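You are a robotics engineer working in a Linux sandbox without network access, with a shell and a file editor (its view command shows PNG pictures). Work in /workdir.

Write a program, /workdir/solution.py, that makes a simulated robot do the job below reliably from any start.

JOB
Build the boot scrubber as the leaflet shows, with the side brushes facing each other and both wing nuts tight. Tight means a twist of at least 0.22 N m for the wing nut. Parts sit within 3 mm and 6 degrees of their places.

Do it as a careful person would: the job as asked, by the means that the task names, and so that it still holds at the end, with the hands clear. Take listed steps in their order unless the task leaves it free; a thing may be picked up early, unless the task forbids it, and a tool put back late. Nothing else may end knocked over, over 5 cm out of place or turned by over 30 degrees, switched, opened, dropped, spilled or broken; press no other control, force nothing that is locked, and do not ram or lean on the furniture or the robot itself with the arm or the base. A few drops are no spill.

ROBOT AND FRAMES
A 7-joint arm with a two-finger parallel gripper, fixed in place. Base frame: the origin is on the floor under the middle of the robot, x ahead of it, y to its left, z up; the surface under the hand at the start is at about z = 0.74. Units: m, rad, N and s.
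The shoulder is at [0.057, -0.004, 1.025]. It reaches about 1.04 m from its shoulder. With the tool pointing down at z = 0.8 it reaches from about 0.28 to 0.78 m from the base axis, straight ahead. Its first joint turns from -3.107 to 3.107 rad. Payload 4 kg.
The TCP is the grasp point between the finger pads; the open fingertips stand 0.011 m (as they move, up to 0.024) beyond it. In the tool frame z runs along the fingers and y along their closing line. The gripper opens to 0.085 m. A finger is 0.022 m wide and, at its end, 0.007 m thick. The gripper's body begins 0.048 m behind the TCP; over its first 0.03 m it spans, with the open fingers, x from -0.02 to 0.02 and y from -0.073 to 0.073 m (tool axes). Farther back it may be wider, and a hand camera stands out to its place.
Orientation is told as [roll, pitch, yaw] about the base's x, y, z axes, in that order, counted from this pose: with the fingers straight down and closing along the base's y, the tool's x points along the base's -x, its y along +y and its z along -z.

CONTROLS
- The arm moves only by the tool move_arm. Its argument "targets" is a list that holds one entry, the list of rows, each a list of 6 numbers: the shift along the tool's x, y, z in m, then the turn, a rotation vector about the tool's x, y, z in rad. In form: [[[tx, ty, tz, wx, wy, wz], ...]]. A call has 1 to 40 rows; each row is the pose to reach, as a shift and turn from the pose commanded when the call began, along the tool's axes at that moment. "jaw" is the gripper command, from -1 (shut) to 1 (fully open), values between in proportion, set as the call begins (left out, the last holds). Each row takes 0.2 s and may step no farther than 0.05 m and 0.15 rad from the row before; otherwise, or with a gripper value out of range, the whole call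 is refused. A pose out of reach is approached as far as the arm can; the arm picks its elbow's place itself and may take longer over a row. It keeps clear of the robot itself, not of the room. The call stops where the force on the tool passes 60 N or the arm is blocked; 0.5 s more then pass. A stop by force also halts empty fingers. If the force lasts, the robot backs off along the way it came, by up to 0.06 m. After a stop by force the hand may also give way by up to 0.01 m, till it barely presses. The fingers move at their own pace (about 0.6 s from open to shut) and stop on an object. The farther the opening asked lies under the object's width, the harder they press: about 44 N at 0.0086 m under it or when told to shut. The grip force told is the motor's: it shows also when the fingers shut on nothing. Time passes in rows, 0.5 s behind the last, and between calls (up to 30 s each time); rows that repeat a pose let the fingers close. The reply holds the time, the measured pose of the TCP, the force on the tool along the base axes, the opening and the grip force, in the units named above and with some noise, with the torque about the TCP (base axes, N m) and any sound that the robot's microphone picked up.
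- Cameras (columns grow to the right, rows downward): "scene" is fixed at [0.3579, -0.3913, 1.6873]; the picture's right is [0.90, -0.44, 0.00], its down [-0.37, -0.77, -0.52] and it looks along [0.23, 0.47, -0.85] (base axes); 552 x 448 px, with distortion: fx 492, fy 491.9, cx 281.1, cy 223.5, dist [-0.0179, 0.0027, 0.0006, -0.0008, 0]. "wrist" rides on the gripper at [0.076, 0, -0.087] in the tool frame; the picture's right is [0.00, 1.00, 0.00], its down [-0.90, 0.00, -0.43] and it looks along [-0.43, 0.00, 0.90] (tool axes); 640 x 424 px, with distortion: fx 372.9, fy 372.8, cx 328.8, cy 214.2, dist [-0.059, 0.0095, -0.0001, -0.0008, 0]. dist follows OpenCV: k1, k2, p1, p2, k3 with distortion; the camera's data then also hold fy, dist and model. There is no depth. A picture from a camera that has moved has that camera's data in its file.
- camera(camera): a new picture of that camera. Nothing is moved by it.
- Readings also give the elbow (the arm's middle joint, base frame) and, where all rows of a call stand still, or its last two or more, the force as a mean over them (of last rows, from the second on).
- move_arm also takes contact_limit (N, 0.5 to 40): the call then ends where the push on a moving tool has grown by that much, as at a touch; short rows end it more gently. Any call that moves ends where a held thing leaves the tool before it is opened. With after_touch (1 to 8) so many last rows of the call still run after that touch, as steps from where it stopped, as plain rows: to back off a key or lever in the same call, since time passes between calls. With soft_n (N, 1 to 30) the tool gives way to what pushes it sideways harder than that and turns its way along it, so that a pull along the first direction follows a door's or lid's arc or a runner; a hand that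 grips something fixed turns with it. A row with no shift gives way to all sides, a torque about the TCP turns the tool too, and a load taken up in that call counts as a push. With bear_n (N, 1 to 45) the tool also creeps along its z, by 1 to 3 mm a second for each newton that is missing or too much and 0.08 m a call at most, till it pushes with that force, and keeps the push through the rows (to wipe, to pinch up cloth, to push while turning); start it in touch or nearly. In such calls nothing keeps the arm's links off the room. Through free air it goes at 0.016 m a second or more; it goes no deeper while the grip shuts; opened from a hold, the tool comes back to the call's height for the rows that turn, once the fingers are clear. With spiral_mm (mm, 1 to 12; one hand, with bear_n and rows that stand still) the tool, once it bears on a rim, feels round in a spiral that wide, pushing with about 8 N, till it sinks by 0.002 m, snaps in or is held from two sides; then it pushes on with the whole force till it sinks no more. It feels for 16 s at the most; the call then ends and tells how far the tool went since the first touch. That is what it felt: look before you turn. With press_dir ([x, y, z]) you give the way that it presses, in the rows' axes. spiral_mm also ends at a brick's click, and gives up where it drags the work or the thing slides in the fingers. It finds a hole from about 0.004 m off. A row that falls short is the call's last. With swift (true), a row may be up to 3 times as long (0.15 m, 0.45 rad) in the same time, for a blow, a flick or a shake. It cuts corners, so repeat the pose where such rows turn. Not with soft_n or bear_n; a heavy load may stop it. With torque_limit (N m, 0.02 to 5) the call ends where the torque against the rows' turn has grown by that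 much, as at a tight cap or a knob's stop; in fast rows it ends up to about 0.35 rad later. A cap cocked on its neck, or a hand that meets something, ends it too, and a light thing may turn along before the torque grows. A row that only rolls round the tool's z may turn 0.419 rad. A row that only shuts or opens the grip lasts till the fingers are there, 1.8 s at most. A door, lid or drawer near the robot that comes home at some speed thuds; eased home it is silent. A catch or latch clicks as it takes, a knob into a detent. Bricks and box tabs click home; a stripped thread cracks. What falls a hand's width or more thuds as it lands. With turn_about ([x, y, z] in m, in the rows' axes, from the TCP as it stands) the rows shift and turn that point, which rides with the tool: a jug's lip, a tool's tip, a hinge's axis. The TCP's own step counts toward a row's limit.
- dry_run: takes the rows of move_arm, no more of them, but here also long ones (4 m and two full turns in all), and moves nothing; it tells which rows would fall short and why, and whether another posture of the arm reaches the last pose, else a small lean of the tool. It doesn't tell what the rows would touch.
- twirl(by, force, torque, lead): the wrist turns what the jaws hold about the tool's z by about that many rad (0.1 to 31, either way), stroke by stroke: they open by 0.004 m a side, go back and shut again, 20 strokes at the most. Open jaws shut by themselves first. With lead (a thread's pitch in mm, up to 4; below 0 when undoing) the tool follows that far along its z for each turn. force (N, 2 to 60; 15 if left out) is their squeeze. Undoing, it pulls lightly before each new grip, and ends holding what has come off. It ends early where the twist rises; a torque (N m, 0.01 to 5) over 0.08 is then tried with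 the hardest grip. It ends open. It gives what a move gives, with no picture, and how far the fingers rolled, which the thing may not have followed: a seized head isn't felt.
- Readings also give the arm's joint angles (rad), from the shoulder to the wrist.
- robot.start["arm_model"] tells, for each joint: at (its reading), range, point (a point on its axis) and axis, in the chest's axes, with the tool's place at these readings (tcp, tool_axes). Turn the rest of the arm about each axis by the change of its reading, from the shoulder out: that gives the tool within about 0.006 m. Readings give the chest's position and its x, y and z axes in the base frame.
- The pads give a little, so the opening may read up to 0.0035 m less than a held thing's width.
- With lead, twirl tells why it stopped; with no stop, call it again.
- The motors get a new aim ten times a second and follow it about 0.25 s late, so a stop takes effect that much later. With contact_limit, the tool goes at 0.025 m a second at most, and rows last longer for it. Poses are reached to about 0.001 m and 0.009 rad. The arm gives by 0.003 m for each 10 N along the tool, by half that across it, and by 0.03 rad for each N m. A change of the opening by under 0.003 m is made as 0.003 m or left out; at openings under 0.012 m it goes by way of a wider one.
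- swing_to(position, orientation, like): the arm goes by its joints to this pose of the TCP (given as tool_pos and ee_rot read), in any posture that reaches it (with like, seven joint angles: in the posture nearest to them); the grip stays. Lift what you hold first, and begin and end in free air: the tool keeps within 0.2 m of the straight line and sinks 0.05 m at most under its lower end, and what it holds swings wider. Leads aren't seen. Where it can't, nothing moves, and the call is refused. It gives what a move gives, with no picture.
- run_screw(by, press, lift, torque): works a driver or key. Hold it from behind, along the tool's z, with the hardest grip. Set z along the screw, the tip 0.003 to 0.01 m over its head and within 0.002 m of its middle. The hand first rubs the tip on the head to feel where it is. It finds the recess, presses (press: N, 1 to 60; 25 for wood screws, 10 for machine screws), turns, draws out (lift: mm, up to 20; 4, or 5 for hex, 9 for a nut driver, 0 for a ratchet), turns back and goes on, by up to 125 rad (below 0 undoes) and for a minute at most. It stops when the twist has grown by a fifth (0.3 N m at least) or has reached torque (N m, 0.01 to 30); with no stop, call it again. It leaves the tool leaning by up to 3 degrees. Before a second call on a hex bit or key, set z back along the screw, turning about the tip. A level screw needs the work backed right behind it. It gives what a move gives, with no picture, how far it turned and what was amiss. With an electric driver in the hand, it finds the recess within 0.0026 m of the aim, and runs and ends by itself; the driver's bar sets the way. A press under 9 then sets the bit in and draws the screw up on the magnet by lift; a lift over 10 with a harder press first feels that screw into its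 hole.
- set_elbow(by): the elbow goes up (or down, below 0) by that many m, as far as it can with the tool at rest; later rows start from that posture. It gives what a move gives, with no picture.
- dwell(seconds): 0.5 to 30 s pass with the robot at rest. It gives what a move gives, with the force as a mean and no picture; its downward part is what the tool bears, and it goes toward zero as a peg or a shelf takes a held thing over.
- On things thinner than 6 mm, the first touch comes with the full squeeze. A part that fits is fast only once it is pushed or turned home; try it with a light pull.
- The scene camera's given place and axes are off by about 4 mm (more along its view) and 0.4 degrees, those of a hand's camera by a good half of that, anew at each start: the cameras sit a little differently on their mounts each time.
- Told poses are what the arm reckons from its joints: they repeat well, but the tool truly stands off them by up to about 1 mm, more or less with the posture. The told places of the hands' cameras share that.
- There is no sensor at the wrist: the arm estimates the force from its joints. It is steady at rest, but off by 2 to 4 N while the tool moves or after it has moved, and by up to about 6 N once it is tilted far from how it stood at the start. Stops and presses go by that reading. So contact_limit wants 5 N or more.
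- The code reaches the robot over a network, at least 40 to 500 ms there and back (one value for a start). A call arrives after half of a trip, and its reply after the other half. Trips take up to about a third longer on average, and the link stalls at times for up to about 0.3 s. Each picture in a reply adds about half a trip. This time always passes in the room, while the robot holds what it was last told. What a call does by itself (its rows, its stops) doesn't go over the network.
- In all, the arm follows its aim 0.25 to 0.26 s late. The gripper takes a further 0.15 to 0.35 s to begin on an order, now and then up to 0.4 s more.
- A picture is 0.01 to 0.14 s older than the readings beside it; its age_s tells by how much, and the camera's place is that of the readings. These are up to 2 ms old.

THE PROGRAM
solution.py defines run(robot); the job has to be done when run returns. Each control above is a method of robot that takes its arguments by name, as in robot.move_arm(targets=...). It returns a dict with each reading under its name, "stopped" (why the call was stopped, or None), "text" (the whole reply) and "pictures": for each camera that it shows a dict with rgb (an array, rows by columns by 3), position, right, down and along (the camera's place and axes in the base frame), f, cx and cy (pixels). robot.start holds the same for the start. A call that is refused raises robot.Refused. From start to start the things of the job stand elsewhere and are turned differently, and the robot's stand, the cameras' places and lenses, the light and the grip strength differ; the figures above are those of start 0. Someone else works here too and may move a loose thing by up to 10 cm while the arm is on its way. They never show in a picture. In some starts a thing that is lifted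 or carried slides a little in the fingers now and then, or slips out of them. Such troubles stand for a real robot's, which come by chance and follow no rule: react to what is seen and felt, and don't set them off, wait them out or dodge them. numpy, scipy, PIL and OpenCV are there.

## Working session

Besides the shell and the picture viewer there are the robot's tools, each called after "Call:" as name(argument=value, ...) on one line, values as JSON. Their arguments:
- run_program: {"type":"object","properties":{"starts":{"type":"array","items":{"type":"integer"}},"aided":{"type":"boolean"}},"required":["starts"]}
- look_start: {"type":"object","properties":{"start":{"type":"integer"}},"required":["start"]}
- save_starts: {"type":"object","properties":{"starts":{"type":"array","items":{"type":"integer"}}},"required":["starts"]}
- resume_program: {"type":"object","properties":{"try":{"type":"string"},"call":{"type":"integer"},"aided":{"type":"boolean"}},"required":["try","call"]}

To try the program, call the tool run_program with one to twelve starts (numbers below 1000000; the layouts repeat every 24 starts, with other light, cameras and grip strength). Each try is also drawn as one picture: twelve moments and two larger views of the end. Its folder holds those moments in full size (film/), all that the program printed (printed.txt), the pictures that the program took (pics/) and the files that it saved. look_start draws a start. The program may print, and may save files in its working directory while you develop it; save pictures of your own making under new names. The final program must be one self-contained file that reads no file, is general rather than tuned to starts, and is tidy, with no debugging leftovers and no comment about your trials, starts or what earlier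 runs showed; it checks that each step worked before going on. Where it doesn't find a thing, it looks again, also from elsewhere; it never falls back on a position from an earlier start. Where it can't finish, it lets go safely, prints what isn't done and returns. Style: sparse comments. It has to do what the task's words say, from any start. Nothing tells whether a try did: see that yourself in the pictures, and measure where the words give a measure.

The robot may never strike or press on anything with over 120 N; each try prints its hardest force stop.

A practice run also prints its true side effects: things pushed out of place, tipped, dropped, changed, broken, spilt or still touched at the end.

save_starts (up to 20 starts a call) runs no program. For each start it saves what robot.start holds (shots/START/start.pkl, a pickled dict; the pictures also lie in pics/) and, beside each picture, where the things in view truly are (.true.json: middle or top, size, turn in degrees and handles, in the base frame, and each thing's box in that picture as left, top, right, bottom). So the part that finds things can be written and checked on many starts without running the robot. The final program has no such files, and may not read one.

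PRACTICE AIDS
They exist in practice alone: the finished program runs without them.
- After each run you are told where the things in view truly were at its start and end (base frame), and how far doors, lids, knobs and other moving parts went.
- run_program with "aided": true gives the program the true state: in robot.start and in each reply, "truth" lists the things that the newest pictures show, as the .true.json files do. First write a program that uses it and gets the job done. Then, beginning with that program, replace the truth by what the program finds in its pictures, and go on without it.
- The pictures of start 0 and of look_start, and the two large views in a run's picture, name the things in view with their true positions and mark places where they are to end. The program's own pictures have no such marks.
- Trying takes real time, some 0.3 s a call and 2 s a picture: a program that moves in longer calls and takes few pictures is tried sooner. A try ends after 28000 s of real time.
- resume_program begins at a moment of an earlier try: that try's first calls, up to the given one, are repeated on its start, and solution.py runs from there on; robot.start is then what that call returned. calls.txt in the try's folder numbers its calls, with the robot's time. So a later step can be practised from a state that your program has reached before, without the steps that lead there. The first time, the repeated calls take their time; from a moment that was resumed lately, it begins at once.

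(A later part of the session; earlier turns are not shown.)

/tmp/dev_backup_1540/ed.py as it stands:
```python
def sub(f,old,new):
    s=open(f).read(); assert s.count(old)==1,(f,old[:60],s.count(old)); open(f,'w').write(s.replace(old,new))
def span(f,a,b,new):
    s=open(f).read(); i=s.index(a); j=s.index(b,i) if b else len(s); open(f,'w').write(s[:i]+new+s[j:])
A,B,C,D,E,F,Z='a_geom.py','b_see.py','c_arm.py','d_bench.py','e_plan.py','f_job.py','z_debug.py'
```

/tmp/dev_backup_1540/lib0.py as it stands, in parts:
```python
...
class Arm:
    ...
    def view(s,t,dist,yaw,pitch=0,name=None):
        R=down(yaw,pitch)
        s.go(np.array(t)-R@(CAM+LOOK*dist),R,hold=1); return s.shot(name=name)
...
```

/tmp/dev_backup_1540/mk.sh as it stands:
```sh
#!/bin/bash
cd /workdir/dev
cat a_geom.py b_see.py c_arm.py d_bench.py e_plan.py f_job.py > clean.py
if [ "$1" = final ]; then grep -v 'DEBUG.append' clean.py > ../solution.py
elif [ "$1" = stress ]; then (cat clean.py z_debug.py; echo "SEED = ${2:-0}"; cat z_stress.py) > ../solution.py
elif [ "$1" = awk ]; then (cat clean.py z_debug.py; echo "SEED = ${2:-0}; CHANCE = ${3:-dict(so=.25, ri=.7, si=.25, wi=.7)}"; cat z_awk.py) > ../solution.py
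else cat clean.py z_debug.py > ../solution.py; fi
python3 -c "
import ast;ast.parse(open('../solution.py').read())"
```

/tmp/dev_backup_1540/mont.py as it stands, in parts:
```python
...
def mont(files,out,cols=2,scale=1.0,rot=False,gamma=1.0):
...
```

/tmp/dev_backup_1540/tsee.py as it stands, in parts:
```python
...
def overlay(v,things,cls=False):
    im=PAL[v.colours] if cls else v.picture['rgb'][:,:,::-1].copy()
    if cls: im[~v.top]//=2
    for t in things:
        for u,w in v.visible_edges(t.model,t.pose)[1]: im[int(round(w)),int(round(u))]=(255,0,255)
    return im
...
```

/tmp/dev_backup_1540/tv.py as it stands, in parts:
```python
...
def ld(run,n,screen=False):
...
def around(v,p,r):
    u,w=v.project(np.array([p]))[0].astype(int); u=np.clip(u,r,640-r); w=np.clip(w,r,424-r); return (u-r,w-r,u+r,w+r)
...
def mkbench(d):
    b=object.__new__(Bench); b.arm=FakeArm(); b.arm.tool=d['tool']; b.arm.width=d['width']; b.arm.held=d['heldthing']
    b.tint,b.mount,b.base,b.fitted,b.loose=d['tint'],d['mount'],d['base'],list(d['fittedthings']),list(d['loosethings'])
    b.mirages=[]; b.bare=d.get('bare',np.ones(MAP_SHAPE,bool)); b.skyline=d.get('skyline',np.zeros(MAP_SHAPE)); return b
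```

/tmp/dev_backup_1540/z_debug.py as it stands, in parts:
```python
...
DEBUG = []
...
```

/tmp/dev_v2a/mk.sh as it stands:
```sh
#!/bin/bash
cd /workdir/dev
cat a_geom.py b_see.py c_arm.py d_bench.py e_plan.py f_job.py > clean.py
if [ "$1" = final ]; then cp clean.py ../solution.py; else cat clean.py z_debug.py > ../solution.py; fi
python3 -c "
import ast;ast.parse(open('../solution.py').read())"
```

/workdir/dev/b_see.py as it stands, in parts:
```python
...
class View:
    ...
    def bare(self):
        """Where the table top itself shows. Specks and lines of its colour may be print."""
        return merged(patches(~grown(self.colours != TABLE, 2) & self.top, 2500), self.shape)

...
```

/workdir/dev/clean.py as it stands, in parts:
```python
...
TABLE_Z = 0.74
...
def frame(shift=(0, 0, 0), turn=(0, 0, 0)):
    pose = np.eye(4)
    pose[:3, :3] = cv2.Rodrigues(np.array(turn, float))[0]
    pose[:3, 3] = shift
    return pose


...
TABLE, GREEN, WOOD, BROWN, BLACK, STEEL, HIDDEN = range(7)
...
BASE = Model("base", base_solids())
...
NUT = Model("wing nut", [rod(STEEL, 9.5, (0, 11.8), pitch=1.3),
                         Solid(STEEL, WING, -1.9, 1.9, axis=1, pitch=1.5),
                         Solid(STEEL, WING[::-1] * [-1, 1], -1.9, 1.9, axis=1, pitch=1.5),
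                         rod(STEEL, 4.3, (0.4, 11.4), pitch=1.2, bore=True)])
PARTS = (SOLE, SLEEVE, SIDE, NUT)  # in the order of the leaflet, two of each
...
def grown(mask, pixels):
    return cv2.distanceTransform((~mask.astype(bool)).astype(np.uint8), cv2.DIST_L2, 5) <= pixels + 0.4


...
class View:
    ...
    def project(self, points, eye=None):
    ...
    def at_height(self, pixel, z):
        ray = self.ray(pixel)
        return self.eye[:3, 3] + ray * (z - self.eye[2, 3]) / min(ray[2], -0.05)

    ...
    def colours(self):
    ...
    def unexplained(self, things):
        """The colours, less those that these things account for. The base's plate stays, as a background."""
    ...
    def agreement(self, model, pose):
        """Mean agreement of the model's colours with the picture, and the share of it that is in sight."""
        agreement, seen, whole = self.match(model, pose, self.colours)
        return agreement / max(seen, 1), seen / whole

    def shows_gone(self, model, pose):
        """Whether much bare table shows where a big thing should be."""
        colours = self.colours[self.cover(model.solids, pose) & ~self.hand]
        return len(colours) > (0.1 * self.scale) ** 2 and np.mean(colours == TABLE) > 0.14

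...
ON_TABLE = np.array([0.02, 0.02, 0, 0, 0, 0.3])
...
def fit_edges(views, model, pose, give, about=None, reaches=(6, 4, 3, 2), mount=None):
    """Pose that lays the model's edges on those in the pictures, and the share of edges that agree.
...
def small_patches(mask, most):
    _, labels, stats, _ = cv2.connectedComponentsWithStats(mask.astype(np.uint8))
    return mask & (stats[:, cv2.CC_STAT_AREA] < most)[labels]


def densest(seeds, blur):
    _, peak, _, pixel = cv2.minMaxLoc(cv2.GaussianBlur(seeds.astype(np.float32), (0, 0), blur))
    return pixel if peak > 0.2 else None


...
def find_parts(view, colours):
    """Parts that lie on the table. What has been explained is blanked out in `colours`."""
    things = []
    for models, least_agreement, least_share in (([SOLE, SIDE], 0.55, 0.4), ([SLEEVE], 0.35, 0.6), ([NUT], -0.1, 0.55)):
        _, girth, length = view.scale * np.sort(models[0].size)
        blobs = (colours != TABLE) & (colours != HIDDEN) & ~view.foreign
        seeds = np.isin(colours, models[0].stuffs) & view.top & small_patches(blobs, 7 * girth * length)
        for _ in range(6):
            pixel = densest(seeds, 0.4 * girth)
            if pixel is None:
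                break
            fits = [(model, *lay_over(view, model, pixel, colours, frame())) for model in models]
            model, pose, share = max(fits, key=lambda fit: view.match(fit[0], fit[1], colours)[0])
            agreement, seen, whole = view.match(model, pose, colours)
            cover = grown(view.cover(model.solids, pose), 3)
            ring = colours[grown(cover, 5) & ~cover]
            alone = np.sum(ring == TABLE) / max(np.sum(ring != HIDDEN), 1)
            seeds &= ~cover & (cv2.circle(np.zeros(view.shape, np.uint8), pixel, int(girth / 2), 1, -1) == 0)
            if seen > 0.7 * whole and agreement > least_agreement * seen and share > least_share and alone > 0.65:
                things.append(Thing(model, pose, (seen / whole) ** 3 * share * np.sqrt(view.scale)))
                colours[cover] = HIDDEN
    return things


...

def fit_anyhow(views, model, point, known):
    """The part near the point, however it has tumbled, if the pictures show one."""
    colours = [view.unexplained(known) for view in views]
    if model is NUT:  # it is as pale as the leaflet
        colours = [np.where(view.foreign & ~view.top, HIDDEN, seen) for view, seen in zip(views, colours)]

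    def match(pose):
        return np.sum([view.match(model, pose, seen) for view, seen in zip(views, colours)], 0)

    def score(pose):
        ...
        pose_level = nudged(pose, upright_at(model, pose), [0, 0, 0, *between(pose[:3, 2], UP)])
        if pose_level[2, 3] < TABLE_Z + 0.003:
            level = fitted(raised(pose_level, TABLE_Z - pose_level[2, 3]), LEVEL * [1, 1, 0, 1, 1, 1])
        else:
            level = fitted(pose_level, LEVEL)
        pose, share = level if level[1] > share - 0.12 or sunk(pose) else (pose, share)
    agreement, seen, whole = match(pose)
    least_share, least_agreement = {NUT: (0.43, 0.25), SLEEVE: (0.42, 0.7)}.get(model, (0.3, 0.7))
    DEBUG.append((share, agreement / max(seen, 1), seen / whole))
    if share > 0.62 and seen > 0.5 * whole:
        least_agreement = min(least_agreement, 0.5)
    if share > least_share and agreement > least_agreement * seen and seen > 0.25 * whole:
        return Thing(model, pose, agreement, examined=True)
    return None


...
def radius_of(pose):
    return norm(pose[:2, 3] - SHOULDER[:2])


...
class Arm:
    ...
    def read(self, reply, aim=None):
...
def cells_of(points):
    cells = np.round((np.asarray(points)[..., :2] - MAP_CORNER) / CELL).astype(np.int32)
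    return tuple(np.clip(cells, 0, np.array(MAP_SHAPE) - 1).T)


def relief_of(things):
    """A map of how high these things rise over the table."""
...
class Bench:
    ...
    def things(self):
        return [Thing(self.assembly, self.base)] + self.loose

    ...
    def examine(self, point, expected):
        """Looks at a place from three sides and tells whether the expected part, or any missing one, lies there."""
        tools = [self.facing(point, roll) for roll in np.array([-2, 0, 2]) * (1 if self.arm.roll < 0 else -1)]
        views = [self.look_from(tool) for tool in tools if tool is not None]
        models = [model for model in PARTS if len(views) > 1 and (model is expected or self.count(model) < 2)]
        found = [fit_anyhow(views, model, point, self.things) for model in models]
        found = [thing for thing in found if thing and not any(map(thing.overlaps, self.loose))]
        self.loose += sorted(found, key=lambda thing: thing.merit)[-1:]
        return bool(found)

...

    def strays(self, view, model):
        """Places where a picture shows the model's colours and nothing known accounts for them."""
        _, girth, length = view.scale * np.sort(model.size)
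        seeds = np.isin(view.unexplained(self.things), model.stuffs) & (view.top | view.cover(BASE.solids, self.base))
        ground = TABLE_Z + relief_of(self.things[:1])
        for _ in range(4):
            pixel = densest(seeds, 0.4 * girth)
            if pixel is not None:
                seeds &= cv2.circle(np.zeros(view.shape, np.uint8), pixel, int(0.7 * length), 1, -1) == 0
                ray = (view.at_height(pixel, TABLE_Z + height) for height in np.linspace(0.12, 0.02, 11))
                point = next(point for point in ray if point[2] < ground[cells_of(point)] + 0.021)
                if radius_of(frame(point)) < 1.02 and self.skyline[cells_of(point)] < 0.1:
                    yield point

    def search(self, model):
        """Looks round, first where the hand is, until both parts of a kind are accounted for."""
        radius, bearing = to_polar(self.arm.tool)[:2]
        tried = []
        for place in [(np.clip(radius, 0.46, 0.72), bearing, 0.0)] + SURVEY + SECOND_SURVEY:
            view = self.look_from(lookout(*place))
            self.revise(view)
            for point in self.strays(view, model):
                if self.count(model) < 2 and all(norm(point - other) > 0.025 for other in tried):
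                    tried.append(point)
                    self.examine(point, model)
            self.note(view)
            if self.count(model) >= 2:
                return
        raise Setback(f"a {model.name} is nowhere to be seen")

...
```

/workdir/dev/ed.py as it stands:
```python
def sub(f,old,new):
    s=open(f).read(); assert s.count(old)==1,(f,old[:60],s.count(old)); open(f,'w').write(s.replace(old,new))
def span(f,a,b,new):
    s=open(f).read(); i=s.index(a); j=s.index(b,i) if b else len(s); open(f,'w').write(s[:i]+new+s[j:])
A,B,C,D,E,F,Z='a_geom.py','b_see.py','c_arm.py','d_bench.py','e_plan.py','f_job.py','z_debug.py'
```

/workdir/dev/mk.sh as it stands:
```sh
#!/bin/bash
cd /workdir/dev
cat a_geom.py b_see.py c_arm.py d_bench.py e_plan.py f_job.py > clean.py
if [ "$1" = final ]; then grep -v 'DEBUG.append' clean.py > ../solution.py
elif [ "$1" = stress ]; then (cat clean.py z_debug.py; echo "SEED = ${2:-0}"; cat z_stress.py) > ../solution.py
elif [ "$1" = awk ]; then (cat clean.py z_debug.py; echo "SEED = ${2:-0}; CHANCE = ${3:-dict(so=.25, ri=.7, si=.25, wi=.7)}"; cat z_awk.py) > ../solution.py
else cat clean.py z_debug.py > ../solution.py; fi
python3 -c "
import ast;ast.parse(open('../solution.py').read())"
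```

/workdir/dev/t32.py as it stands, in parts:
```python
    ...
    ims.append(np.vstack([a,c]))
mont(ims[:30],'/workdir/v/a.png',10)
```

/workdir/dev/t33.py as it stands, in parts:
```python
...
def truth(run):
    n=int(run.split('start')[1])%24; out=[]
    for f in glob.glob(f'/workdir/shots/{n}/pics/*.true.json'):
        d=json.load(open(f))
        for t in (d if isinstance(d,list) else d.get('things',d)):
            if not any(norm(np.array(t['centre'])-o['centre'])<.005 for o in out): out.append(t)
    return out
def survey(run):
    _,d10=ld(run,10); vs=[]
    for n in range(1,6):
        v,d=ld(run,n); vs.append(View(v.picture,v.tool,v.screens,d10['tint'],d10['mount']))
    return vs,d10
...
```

```bash
cd /workdir/dev; python3 - <<'E'
import glob,re
acc=[];rej=[]
for f in sorted(glob.glob('/workdir/runs/02*/log.txt')+glob.glob('/workdir/runs/01[6-9]*/log.txt')):
    prev=set()
    lines=open(f).read().split('\n')
    sole=0
    for l in lines:
        m=re.search(r'EXAMINE (\[.*?\]) (\[.*?\]\]|\[\]) (\[.*\]) \d+s',l)
        if not m: continue
        st=eval(m[2]); found=[x for x in eval(m[3])]
        new=[x for x in found if 'wing nut' in x and x[:24] not in prev]
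        prev={x[:24] for x in found}
        if st and new: acc.append((st[-1],f.split('/')[-2],re.search(r'tilt (\S+)',new[0])[1]))
        elif st and len(st)==1 and not found: rej.append((st[-1],f.split('/')[-2],m[1]))
print(len(acc),len(rej))
print('accepted low share'); [print(a) for a in sorted(acc)[:14]]
print('accepted low agree'); [print(a) for a in sorted(acc,key=lambda a:a[0][1])[:10]]
print('rejected high share'); [print(a) for a in sorted([r for r in rej if r[0][2]>.25],reverse=True)[:30]]
E
```

```text
242 606
accepted low share
([0.43, 0.39, 0.97], '023_start13', '49.7')
([0.44, 0.42, 1.0], '020_start16', '24.1')
([0.45, 0.38, 1.0], '025_start60', '22.3')
([0.45, 0.42, 1.0], '023_start16', '25.8')
([0.46, 0.46, 0.72], '023_start13', '42.1')
([0.46, 0.67, 0.97], '020_start20', '96.0')
([0.47, 0.33, 1.0], '025_start89', '0.0')
([0.47, 0.46, 0.44], '023_start13', '38.2')
([0.48, 0.44, 0.45], '023_start13', '31.2')
([0.51, 0.44, 0.34], '023_start13', '83.3')
([0.55, 0.58, 1.0], '018_start13', '88.0')
([0.56, 0.44, 1.0], '022_start38', '0.0')
([0.56, 0.55, 1.0], '019_start19', '90.9')
([0.58, 0.3, 1.0], '025_start89', '0.0')
accepted low agree
([0.58, 0.3, 1.0], '025_start89', '0.0')
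([0.74, 0.31, 1.0], '022_start41', '0.0')
([0.47, 0.33, 1.0], '025_start89', '0.0')
([0.58, 0.34, 1.0], '016_start4', '0.0')
([0.74, 0.34, 1.0], '020_start16', '0.0')
([0.65, 0.34, 1.0], '020_start4', '0.0')
([0.82, 0.35, 1.0], '018_start10', '0.0')
([0.75, 0.35, 1.0], '019_start9', '0.0')
([0.82, 0.36, 1.0], '018_start3', '0.0')
([0.66, 0.36, 1.0], '019_start6', '128.2')
rejected high share
([0.79, 0.49, 0.26], '020_start10', '[666.4, -217.0, 760.0]')
([0.77, 0.68, 1.0], '020_start7', '[756.2, 246.1, 760.0]')
([0.77, 0.6, 1.0], '020_start10', '[829.2, 393.7, 760.0]')
([0.76, 0.6, 1.0], '020_start10', '[829.8, 393.3, 760.0]')
([0.76, 0.6, 1.0], '020_start10', '[829.7, 392.8, 760.0]')
([0.76, 0.6, 1.0], '020_start10', '[829.0, 393.3, 760.0]')
([0.76, 0.59, 1.0], '020_start10', '[830.4, 393.1, 760.0]')
([0.75, 0.68, 0.98], '020_start7', '[708.8, 221.0, 760.0]')
([0.75, 0.6, 1.0], '020_start10', '[830.1, 393.0, 760.0]')
([0.75, 0.59, 1.0], '020_start10', '[830.4, 393.2, 760.0]')
([0.75, 0.59, 1.0], '020_start10', '[829.8, 393.3, 760.0]')
([0.74, 0.59, 1.0], '020_start10', '[830.5, 393.1, 760.0]')
([0.74, 0.59, 1.0], '020_start10', '[829.8, 394.0, 760.0]')
([0.72, 0.6, 1.0], '020_start10', '[835.2, 390.8, 760.0]')
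([0.72, 0.6, 1.0], '020_start10', '[830.2, 393.1, 760.0]')
([0.72, 0.59, 1.0], '020_start10', '[830.2, 393.6, 760.0]')
([0.72, 0.48, 0.26], '020_start10', '[661.7, -234.1, 760.0]')
([0.7, 0.57, 1.0], '020_start10', '[876.3, 380.1, 760.0]')
([0.69, 0.61, 1.0], '020_start10', '[877.1, 379.3, 760.0]')
([0.69, 0.57, 1.0], '020_start10', '[876.1, 379.3, 760.0]')
([0.68, 0.56, 1.0], '020_start10', '[878.0, 378.7, 760.0]')
([0.67, 0.59, 0.26], '020_start10', '[662.4, -232.8, 760.0]')
([0.67, 0.57, 1.0], '020_start10', '[877.0, 380.5, 760.0]')
([0.67, 0.57, 1.0], '020_start10', '[876.8, 381.2, 760.0]')
([0.67, 0.57, 1.0], '020_start10', '[876.7, 380.2, 760.0]')
([0.66, 0.57, 1.0], '020_start10', '[877.6, 380.3, 760.0]')
([0.66, 0.56, 1.0], '020_start10', '[877.7, 379.8, 760.0]')
([0.65, 0.56, 1.0], '020_start10', '[877.6, 380.0, 760.0]')
([0.64, 0.56, 1.0], '020_start10', '[878.3, 380.8, 760.0]')
([0.63, 0.56, 1.0], '020_start10', '[877.1, 380.0, 760.0]')
```

```bash
cd /workdir/dev; cat > t34.py <<'E'
from t33 import *
import re
def go2(run):
    log=open(f'/workdir/runs/{run}/log.txt').read().split('\n'); out=[]
    for a,b in zip(log,log[1:]):
        m=re.search(r'look (\d+)',a); k=re.search(r'wing nut (\[.*?\]) yaw (\S+) tilt 0.0',b)
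        if m and k and 'PLAN' in b:
            v,d=ld(run,int(m[1])); p=np.array(eval(k[1]))/1e3
            if p[2]>.745: continue
            pose=frame(p,(0,0,np.radians(float(k[2]))))
            pose,share=fit_edges([v],NUT,pose,ON_TABLE,reaches=(4,3,2))
            out.append((round(share,2),round(v.agreement(NUT,pose)[0],2),run,int(m[1])))
    return out
if __name__=='__main__':
    runs=sorted(f.split('/')[-1] for p in sys.argv[1:] for f in glob.glob(f'/workdir/runs/{p}') if os.path.exists(f+'/v10.pkl'))
    with Pool(2) as p: res=sum(p.map(go2,runs),[])
    print(len(res),np.percentile([r[0] for r in res],[0,5,25,50,100]),np.percentile([r[1] for r in res],[0,5,25,50,100]))
    print(sorted(res)[:8]); print(sorted(res,key=lambda r:r[1])[:8])
E
python3 t34.py '021_*' '022_*' '024_*' '025_*'
```

```text
127 [0.55  0.673 0.785 0.82  0.94 ] [0.23 0.52 0.58 0.63 0.76]
[(0.55, np.float64(0.44), '024_start50', 36), (0.57, np.float64(0.44), '025_start61', 39), (0.57, np.float64(0.54), '025_start70', 35), (0.59, np.float64(0.58), '024_start65', 76), (0.64, np.float64(0.69), '021_start32', 38), (0.66, np.float64(0.49), '021_start34', 35), (0.67, np.float64(0.62), '024_start65', 79), (0.68, np.float64(0.52), '024_start52', 57)]
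[(0.78, np.float64(0.23), '022_start41', 37), (0.55, np.float64(0.44), '024_start50', 36), (0.57, np.float64(0.44), '025_start61', 39), (0.69, np.float64(0.47), '021_start28', 49), (0.79, np.float64(0.47), '024_start58', 35), (0.66, np.float64(0.49), '021_start34', 35), (0.68, np.float64(0.52), '024_start52', 57), (0.81, np.float64(0.52), '025_start70', 51)]
```

```bash
cd /workdir/dev; python3 - <<'E'
from ed import *
sub(B,'''    def shows_gone(self, model, pose):''','''    def solitude(self, model, pose, colours):
        """How much of what shows round the model is table."""
        cover = grown(self.cover(model.solids, pose), 3)
        ring = colours[grown(cover, 5) & ~cover]
        return np.sum(ring == TABLE) / max(np.sum(ring != HIDDEN), 1)

    def shows_gone(self, model, pose):''')
sub(B,'''            ring = colours[grown(cover, 5) & ~cover]
            alone = np.sum(ring == TABLE) / max(np.sum(ring != HIDDEN), 1)
''','''            alone = view.solitude(model, pose, colours)
''')
sub(B,'''def fit_anyhow(views, model, point, known):
    """The part near the point, however it has tumbled, if the pictures show one."""''','''def fit_anyhow(views, model, point, known, expected):
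    """The part near the point, however it has tumbled, if the pictures show one.

    An expected part that lies all by itself need not show as clearly.
    """''')
sub(B,'''    if share > 0.62 and seen > 0.5 * whole:
        least_agreement = min(least_agreement, 0.5)
''','''    if expected and all(view.solitude(model, pose, view.colours) > 0.8 for view in views):
        least_share, least_agreement = 0.7 * least_share, least_agreement - 0.15
    if share > 0.62 and seen > 0.5 * whole:
        least_agreement = min(least_agreement, 0.5)
''')
sub(B,'''    DEBUG.append((share, agreement / max(seen, 1), seen / whole))''','''    DEBUG.append((share, agreement / max(seen, 1), seen / whole, min(view.solitude(model, pose, view.colours) for view in views), PARTS.index(model)))''')
sub(D,'fit_anyhow(views, model, point, self.things)','fit_anyhow(views, model, point, self.things, model is expected)')
span(D,'    def strays(','    def search(','''    def strays(self, view, model):
        """Places that nothing known accounts for: first spots on the bare table, then any of the model's colours."""
        _, girth, length = view.scale * np.sort(model.size)
        known = view.cover([solid for thing in self.things for solid in thing.solids], np.eye(4))
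        spots = small_patches(~view.bare, 7 * girth * length) & view.top & ~grown(known, 0.012 * view.scale)
        hues = np.isin(view.unexplained(self.things), model.stuffs) & (view.top | view.cover(BASE.solids, self.base))
        ground = TABLE_Z + relief_of(self.things[:1])
        for seeds in [spots] * 4 + [hues] * 4:
            pixel = densest(seeds, 0.4 * girth)
            if pixel is not None:
                seeds &= cv2.circle(np.zeros(view.shape, np.uint8), pixel, int(0.7 * length), 1, -1) == 0
                ray = (view.at_height(pixel, TABLE_Z + height) for height in np.linspace(0.12, 0.02, 11))
                point = next(point for point in ray if point[2] < ground[cells_of(point)] + 0.021)
                if radius_of(frame(point)) < 1.02 and self.skyline[cells_of(point)] < 0.1:
                    yield point

''')
E
cat > t35.py <<'E'
from t33 import *
def go3(run):
    vs,d10=survey(run); b=mkbench(d10); T=truth(run); b.skyline=b.skyline.astype(float)
    nuts=[np.array(x['centre']) for x in T if x['name']=='wing nut']
    b.loose=[t for t in b.loose if t.model is not NUT]
    hits=np.zeros(len(nuts),int); false=[]
    for k,v in enumerate(vs):
        keep=v.unexplained; v.unexplained=lambda things: np.zeros(v.shape,np.uint8)
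        for p in b.strays(v,NUT):
            d=[norm(p[:2]-n[:2]) for n in nuts]
            if d and min(d)<.03: hits[np.argmin(d)]+=1
            elif not any(norm(p[:2]-x['centre'][:2])<.07 for x in T): false.append((k+1,np.round(p[:2],2).tolist()))
    return run,hits,false
if __name__=='__main__':
    runs=sorted(f.split('/')[-1] for p in sys.argv[1:] for f in glob.glob(f'/workdir/runs/{p}') if os.path.exists(f+'/v10.pkl'))
    with Pool(2) as p: res=p.map(go3,runs)
    for r,h,f in res:
        if f or (h==0).any(): print(r,h,f)
    print(np.bincount(np.concatenate([r[1] for r in res])))
E
time python3 t35.py '021_*' '022_*' '024_*' '025_*'
```

```text
021_start24 [2 3] [(1, [0.82, 0.19]), (2, [0.82, 0.25]), (4, [0.97, -0.4]), (4, [0.97, -0.44]), (5, [0.58, -0.55]), (5, [0.23, -0.11]), (5, [0.54, -0.54])]
021_start25 [2 1] [(1, [0.88, 0.22]), (1, [0.55, -0.55]), (1, [0.23, -0.1]), (2, [0.96, -0.39]), (2, [0.97, -0.43]), (4, [0.86, 0.29]), (4, [0.94, 0.36]), (4, [0.86, 0.36])]
021_start26 [1 2] [(2, [0.93, -0.45]), (2, [0.92, -0.48]), (4, [0.85, 0.28]), (4, [0.78, 0.28])]
021_start27 [2 2] [(2, [0.19, 0.76])]
021_start28 [2 2] [(1, [0.89, 0.09]), (1, [0.87, 0.12]), (5, [0.58, -0.55]), (5, [0.54, -0.54])]
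021_start29 [0 2] [(4, [0.97, -0.36]), (4, [0.98, -0.39]), (4, [1.0, -0.34]), (5, [0.23, -0.11]), (5, [0.24, -0.07])]
021_start30 [1 3] [(2, [0.98, 0.39]), (4, [0.97, -0.35]), (4, [0.98, -0.39]), (4, [1.0, -0.33]), (5, [0.86, 0.16])]
021_start31 [1 2] [(4, [0.81, 0.24]), (4, [0.89, 0.32]), (4, [0.81, 0.32])]
021_start32 [1 0] [(5, [0.56, -0.55]), (5, [0.52, -0.54])]
021_start33 [2 1] [(2, [0.19, 0.77])]
021_start34 [3 3] [(2, [0.94, 0.36]), (4, [0.92, -0.45]), (4, [0.92, -0.49]), (4, [0.96, -0.44]), (5, [0.67, -0.59])]
021_start35 [1 2] [(1, [0.28, 0.07]), (5, [0.42, 0.77]), (5, [0.38, 0.74]), (5, [0.44, 0.74])]
022_start36 [1 1] [(2, [0.84, 0.27]), (2, [0.81, 0.24]), (2, [0.82, 0.3]), (4, [0.92, -0.45]), (4, [0.92, -0.49]), (4, [0.96, -0.44]), (5, [0.67, -0.58])]
022_start37 [2 1] [(1, [0.58, -0.55]), (1, [0.86, 0.16]), (1, [0.54, -0.54]), (4, [0.88, 0.31]), (4, [0.91, 0.34]), (4, [0.85, 0.34]), (5, [0.86, 0.13])]
022_start38 [1 1] [(1, [0.67, -0.59]), (1, [0.28, 0.09])]
022_start39 [2 2] [(1, [0.57, -0.55]), (1, [0.53, -0.54]), (4, [0.88, 0.31])]
022_start40 [3 1] [(2, [0.87, 0.31]), (4, [0.97, -0.44]), (4, [0.96, -0.48]), (5, [0.85, 0.1]), (5, [0.23, -0.11])]
022_start41 [1 1] [(2, [0.92, -0.5]), (4, [0.8, 0.24]), (5, [0.37, 0.74])]
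022_start42 [3 2] [(1, [0.56, -0.55]), (1, [0.52, -0.54])]
022_start43 [3 3] [(5, [0.84, 0.07]), (5, [0.67, -0.59])]
022_start44 [2 3] [(1, [0.8, 0.22]), (1, [0.78, 0.25]), (5, [0.82, 0.19]), (5, [0.78, 0.19])]
022_start45 [2 1] [(5, [0.67, -0.59]), (5, [0.29, 0.09])]
022_start46 [2 1] [(4, [0.97, -0.4]), (4, [0.97, -0.44]), (5, [0.58, -0.55]), (5, [0.85, 0.12]), (5, [0.23, -0.11])]
022_start47 [4 1] [(4, [0.97, -0.44]), (4, [0.96, -0.48]), (5, [0.85, 0.11]), (5, [0.23, -0.12]), (5, [0.84, 0.08])]
024_start48 [2 3] [(1, [0.55, -0.55]), (1, [0.23, -0.11]), (1, [0.51, -0.54]), (2, [0.97, -0.4]), (2, [0.97, -0.44]), (4, [0.83, 0.25])]
024_start49 [2 0] [(1, [0.88, 0.23]), (1, [0.57, -0.55]), (1, [0.23, -0.11]), (1, [0.86, 0.18]), (2, [0.97, -0.4]), (2, [0.97, -0.44]), (4, [0.86, 0.29]), (4, [0.95, 0.37]), (5, [0.86, 0.13])]
024_start50 [1 2] [(2, [0.92, -0.45]), (2, [0.92, -0.48]), (4, [0.81, 0.25]), (4, [0.84, 0.27]), (4, [0.78, 0.28])]
024_start51 [2 2] [(2, [0.19, 0.76])]
024_start52 [2 1] [(4, [0.9, 0.05]), (4, [1.0, 0.05]), (4, [0.94, 0.04]), (5, [0.54, -0.55]), (5, [0.5, -0.54])]
024_start53 [0 2] [(1, [0.23, -0.11]), (1, [0.85, 0.13]), (1, [0.24, -0.07]), (2, [0.97, -0.36]), (2, [0.99, -0.39]), (2, [1.01, -0.33])]
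024_start54 [1 3] [(4, [0.97, -0.36]), (4, [0.98, -0.39]), (4, [1.0, -0.33]), (5, [0.86, 0.16])]
024_start55 [1 2] [(2, [0.88, 0.31]), (2, [0.81, 0.25]), (2, [0.81, 0.31])]
024_start56 [1 1] [(5, [0.57, -0.55]), (5, [0.53, -0.54])]
024_start58 [3 3] [(4, [0.93, -0.45]), (4, [0.93, -0.49]), (4, [0.96, -0.44])]
024_start65 [2 1] [(2, [0.93, -0.5]), (4, [0.81, 0.24]), (4, [0.88, 0.6]), (5, [0.37, 0.74])]
025_start59 [1 2] [(1, [0.28, 0.08]), (5, [0.38, 0.74])]
025_start60 [0 1] [(2, [0.83, 0.27]), (2, [0.8, 0.25]), (2, [0.81, 0.3]), (4, [0.92, -0.45]), (4, [0.92, -0.49]), (4, [0.96, -0.45])]
025_start61 [2 1] [(1, [0.57, -0.55]), (1, [0.53, -0.54]), (1, [0.86, 0.16]), (4, [0.93, 0.34]), (4, [0.85, 0.34]), (4, [0.85, 0.28]), (5, [0.86, 0.14])]
025_start62 [1 1] [(1, [0.28, 0.09])]
025_start63 [2 2] [(2, [0.88, 0.31]), (5, [0.57, -0.55]), (5, [0.53, -0.54])]
025_start64 [3 1] [(1, [0.23, -0.11]), (1, [0.85, 0.13]), (2, [0.97, -0.43]), (2, [0.95, -0.47]), (4, [0.88, 0.31])]
025_start66 [3 2] [(1, [0.57, -0.55]), (1, [0.53, -0.54])]
025_start68 [2 3] [(1, [0.8, 0.22]), (1, [0.78, 0.25]), (3, [0.94, 0.19]), (4, [0.93, -0.2]), (5, [0.82, 0.19]), (5, [0.78, 0.19])]
025_start69 [2 1] [(5, [0.28, 0.09]), (5, [0.27, 0.04])]
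025_start70 [2 1] [(1, [0.55, -0.55]), (1, [0.85, 0.1]), (1, [0.23, -0.11]), (2, [0.97, -0.4]), (2, [0.98, -0.44])]
025_start89 [1 1] [(1, [0.37, 0.74]), (2, [0.8, 0.24]), (4, [0.92, -0.5])]
[ 5 36 36 18  1]
real	0m8.915s
user	0m16.738s
sys	0m0.439s
```

```bash
cd /workdir/dev; python3 - <<'E'
from ed import *
sub(D,'''        spots = small_patches(~view.bare, 7 * girth * length) & view.top & ~grown(known, 0.012 * view.scale)
''','''        framed = np.pad(~view.bare[1:-1, 1:-1], 1, constant_values=True)
        spots = small_patches(framed, 7 * girth * length) & ~grown(known, 0.012 * view.scale)
''')
E
python3 t35.py '021_*' '022_*' '024_*' '025_*'; grep -n "small_patches" b_see.py
```

```text
021_start32 [1 0] []
022_start38 [0 1] []
022_start45 [1 0] []
025_start60 [0 1] []
025_start62 [0 1] []
025_start68 [1 2] [(3, [0.94, 0.19]), (4, [0.93, -0.2])]
025_start69 [1 0] []
[ 6 38 41 11]
314:def small_patches(mask, most):
340:        seeds = np.isin(colours, models[0].stuffs) & view.top & small_patches(blobs, 7 * girth * length)
```

```bash
cd /workdir/dev; python3 - <<'E'
from t33 import *
ims=[]
for run,k in (('021_start32',1),('025_start62',0),('025_start69',1),('025_start60',0)):
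    vs,d10=survey(run); P=[np.array(x['centre']) for x in truth(run) if x['name']=='wing nut'][k]; print(run,P)
    for n,v in enumerate(vs):
        u,w=v.project(P[None])[0]
        if 0<u<640 and 0<w<424:
            box=around(v,P,50); a=overlay(v,[],k=2,box=box); cv2.putText(a,run[9:]+' %d'%n,(2,12),0,0.4,(0,0,255),1)
            m=cv2.resize((v.bare*255).astype(np.uint8)[box[1]:box[3],box[0]:box[2]],None,fx=2,fy=2)
            ims.append(np.vstack([a,np.dstack([m]*3)]))
mont(ims,'/workdir/v/a.png',6)
E
```

```text
021_start32 [0.484 0.032 0.751]
025_start62 [0.709 0.316 0.751]
025_start69 [ 0.773 -0.134  0.751]
025_start60 [0.479 0.031 0.751]
```

View /workdir/v/a.png

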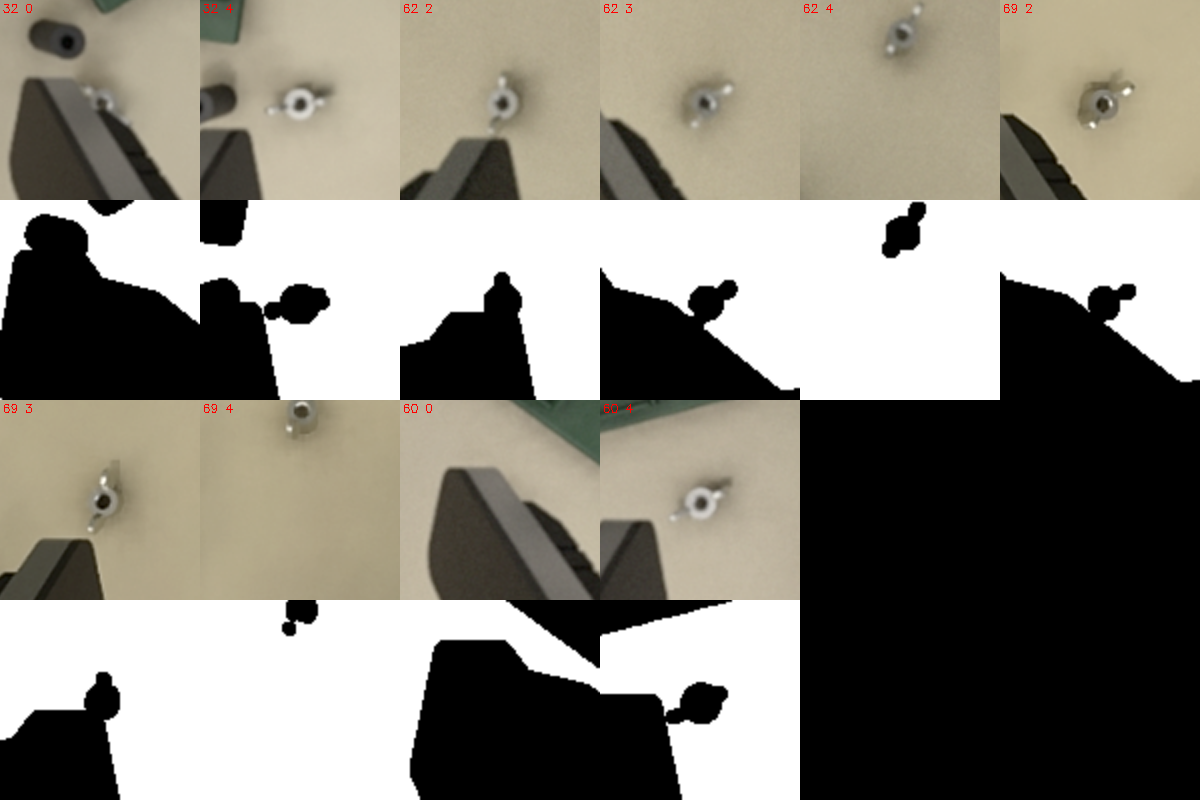

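```bash
cd /workdir/dev; python3 - <<'E'
from t33 import *
vs,d10=survey('025_start62'); v=vs[4]; b=mkbench(d10); b.skyline=b.skyline.astype(float); b.loose=[t for t in b.loose if t.model is not NUT]
P=np.array([[.709,.316,.751]]); print(v.project(P), [np.round(p,3) for p in b.strays(v,NUT)])
u,w=v.project(P)[0].astype(int); print(v.bare[0:8,u-3:u+3].astype(int), b.skyline[cells_of(P[0])])
for n in (10,33):
    v,d=ld('025_start89',n); b=mkbench(d); b.skyline=b.skyline.astype(float); print(n,[np.round(p,3) for p in b.strays(v,NUT)])
for ns,pt in (((125,126,127),(.7927,-.2377,.76)),((133,134,135),(.746,-.237,.76)),((86,87,88),(.7834,-.1095,.76)),((122,123,124),(.9,-.504,.76))):
    vs=[ld('025_start89',n)[0] for n in ns]; d=ld('025_start89',ns[0])[1]; b=mkbench(d)
    t=fit_anyhow(vs,NUT,np.array(pt),b.things,True); print(t and np.round(t.middle,4),np.round(DEBUG.pop(),2))
E
```

```text
[[417.64003691  16.15193996]] [array([0.704, 0.315, 0.76 ])]
[[1 1 1 1 1 1]
 [1 1 1 1 1 1]
 [1 1 1 1 1 1]
 [1 1 1 1 1 1]
 [1 1 1 1 1 1]
 [1 1 1 1 1 1]
 [1 1 1 1 1 1]
 [1 1 1 1 1 1]] 0.0
10 [array([ 0.796, -0.233,  0.76 ]), array([0.795, 0.09 , 0.76 ]), array([0.791, 0.14 , 0.76 ]), array([0.787, 0.186, 0.76 ]), array([0.781, 0.046, 0.76 ])]
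33 [array([ 0.796, -0.238,  0.76 ]), array([ 0.543, -0.651,  0.76 ]), array([ 0.951, -0.494,  0.76 ])]
[ 0.7989 -0.2363  0.751 ] [0.58 0.3  1.   0.85 3.  ]
[ 0.7466 -0.2344  0.751 ] [0.46 0.33 1.   0.92 3.  ]
None [0.27 0.61 0.36 0.41 3.  ]
None [0.35 0.46 1.   0.48 3.  ]
```

```bash
cd /workdir; dev/mk.sh final; python3 dev/lint.py; dev/mk.sh
```

```text
unused ['_', '__init__', 'run']
travel {'tool'}
undefined set()
1769 lines; long [] comments 25 docs 94
```

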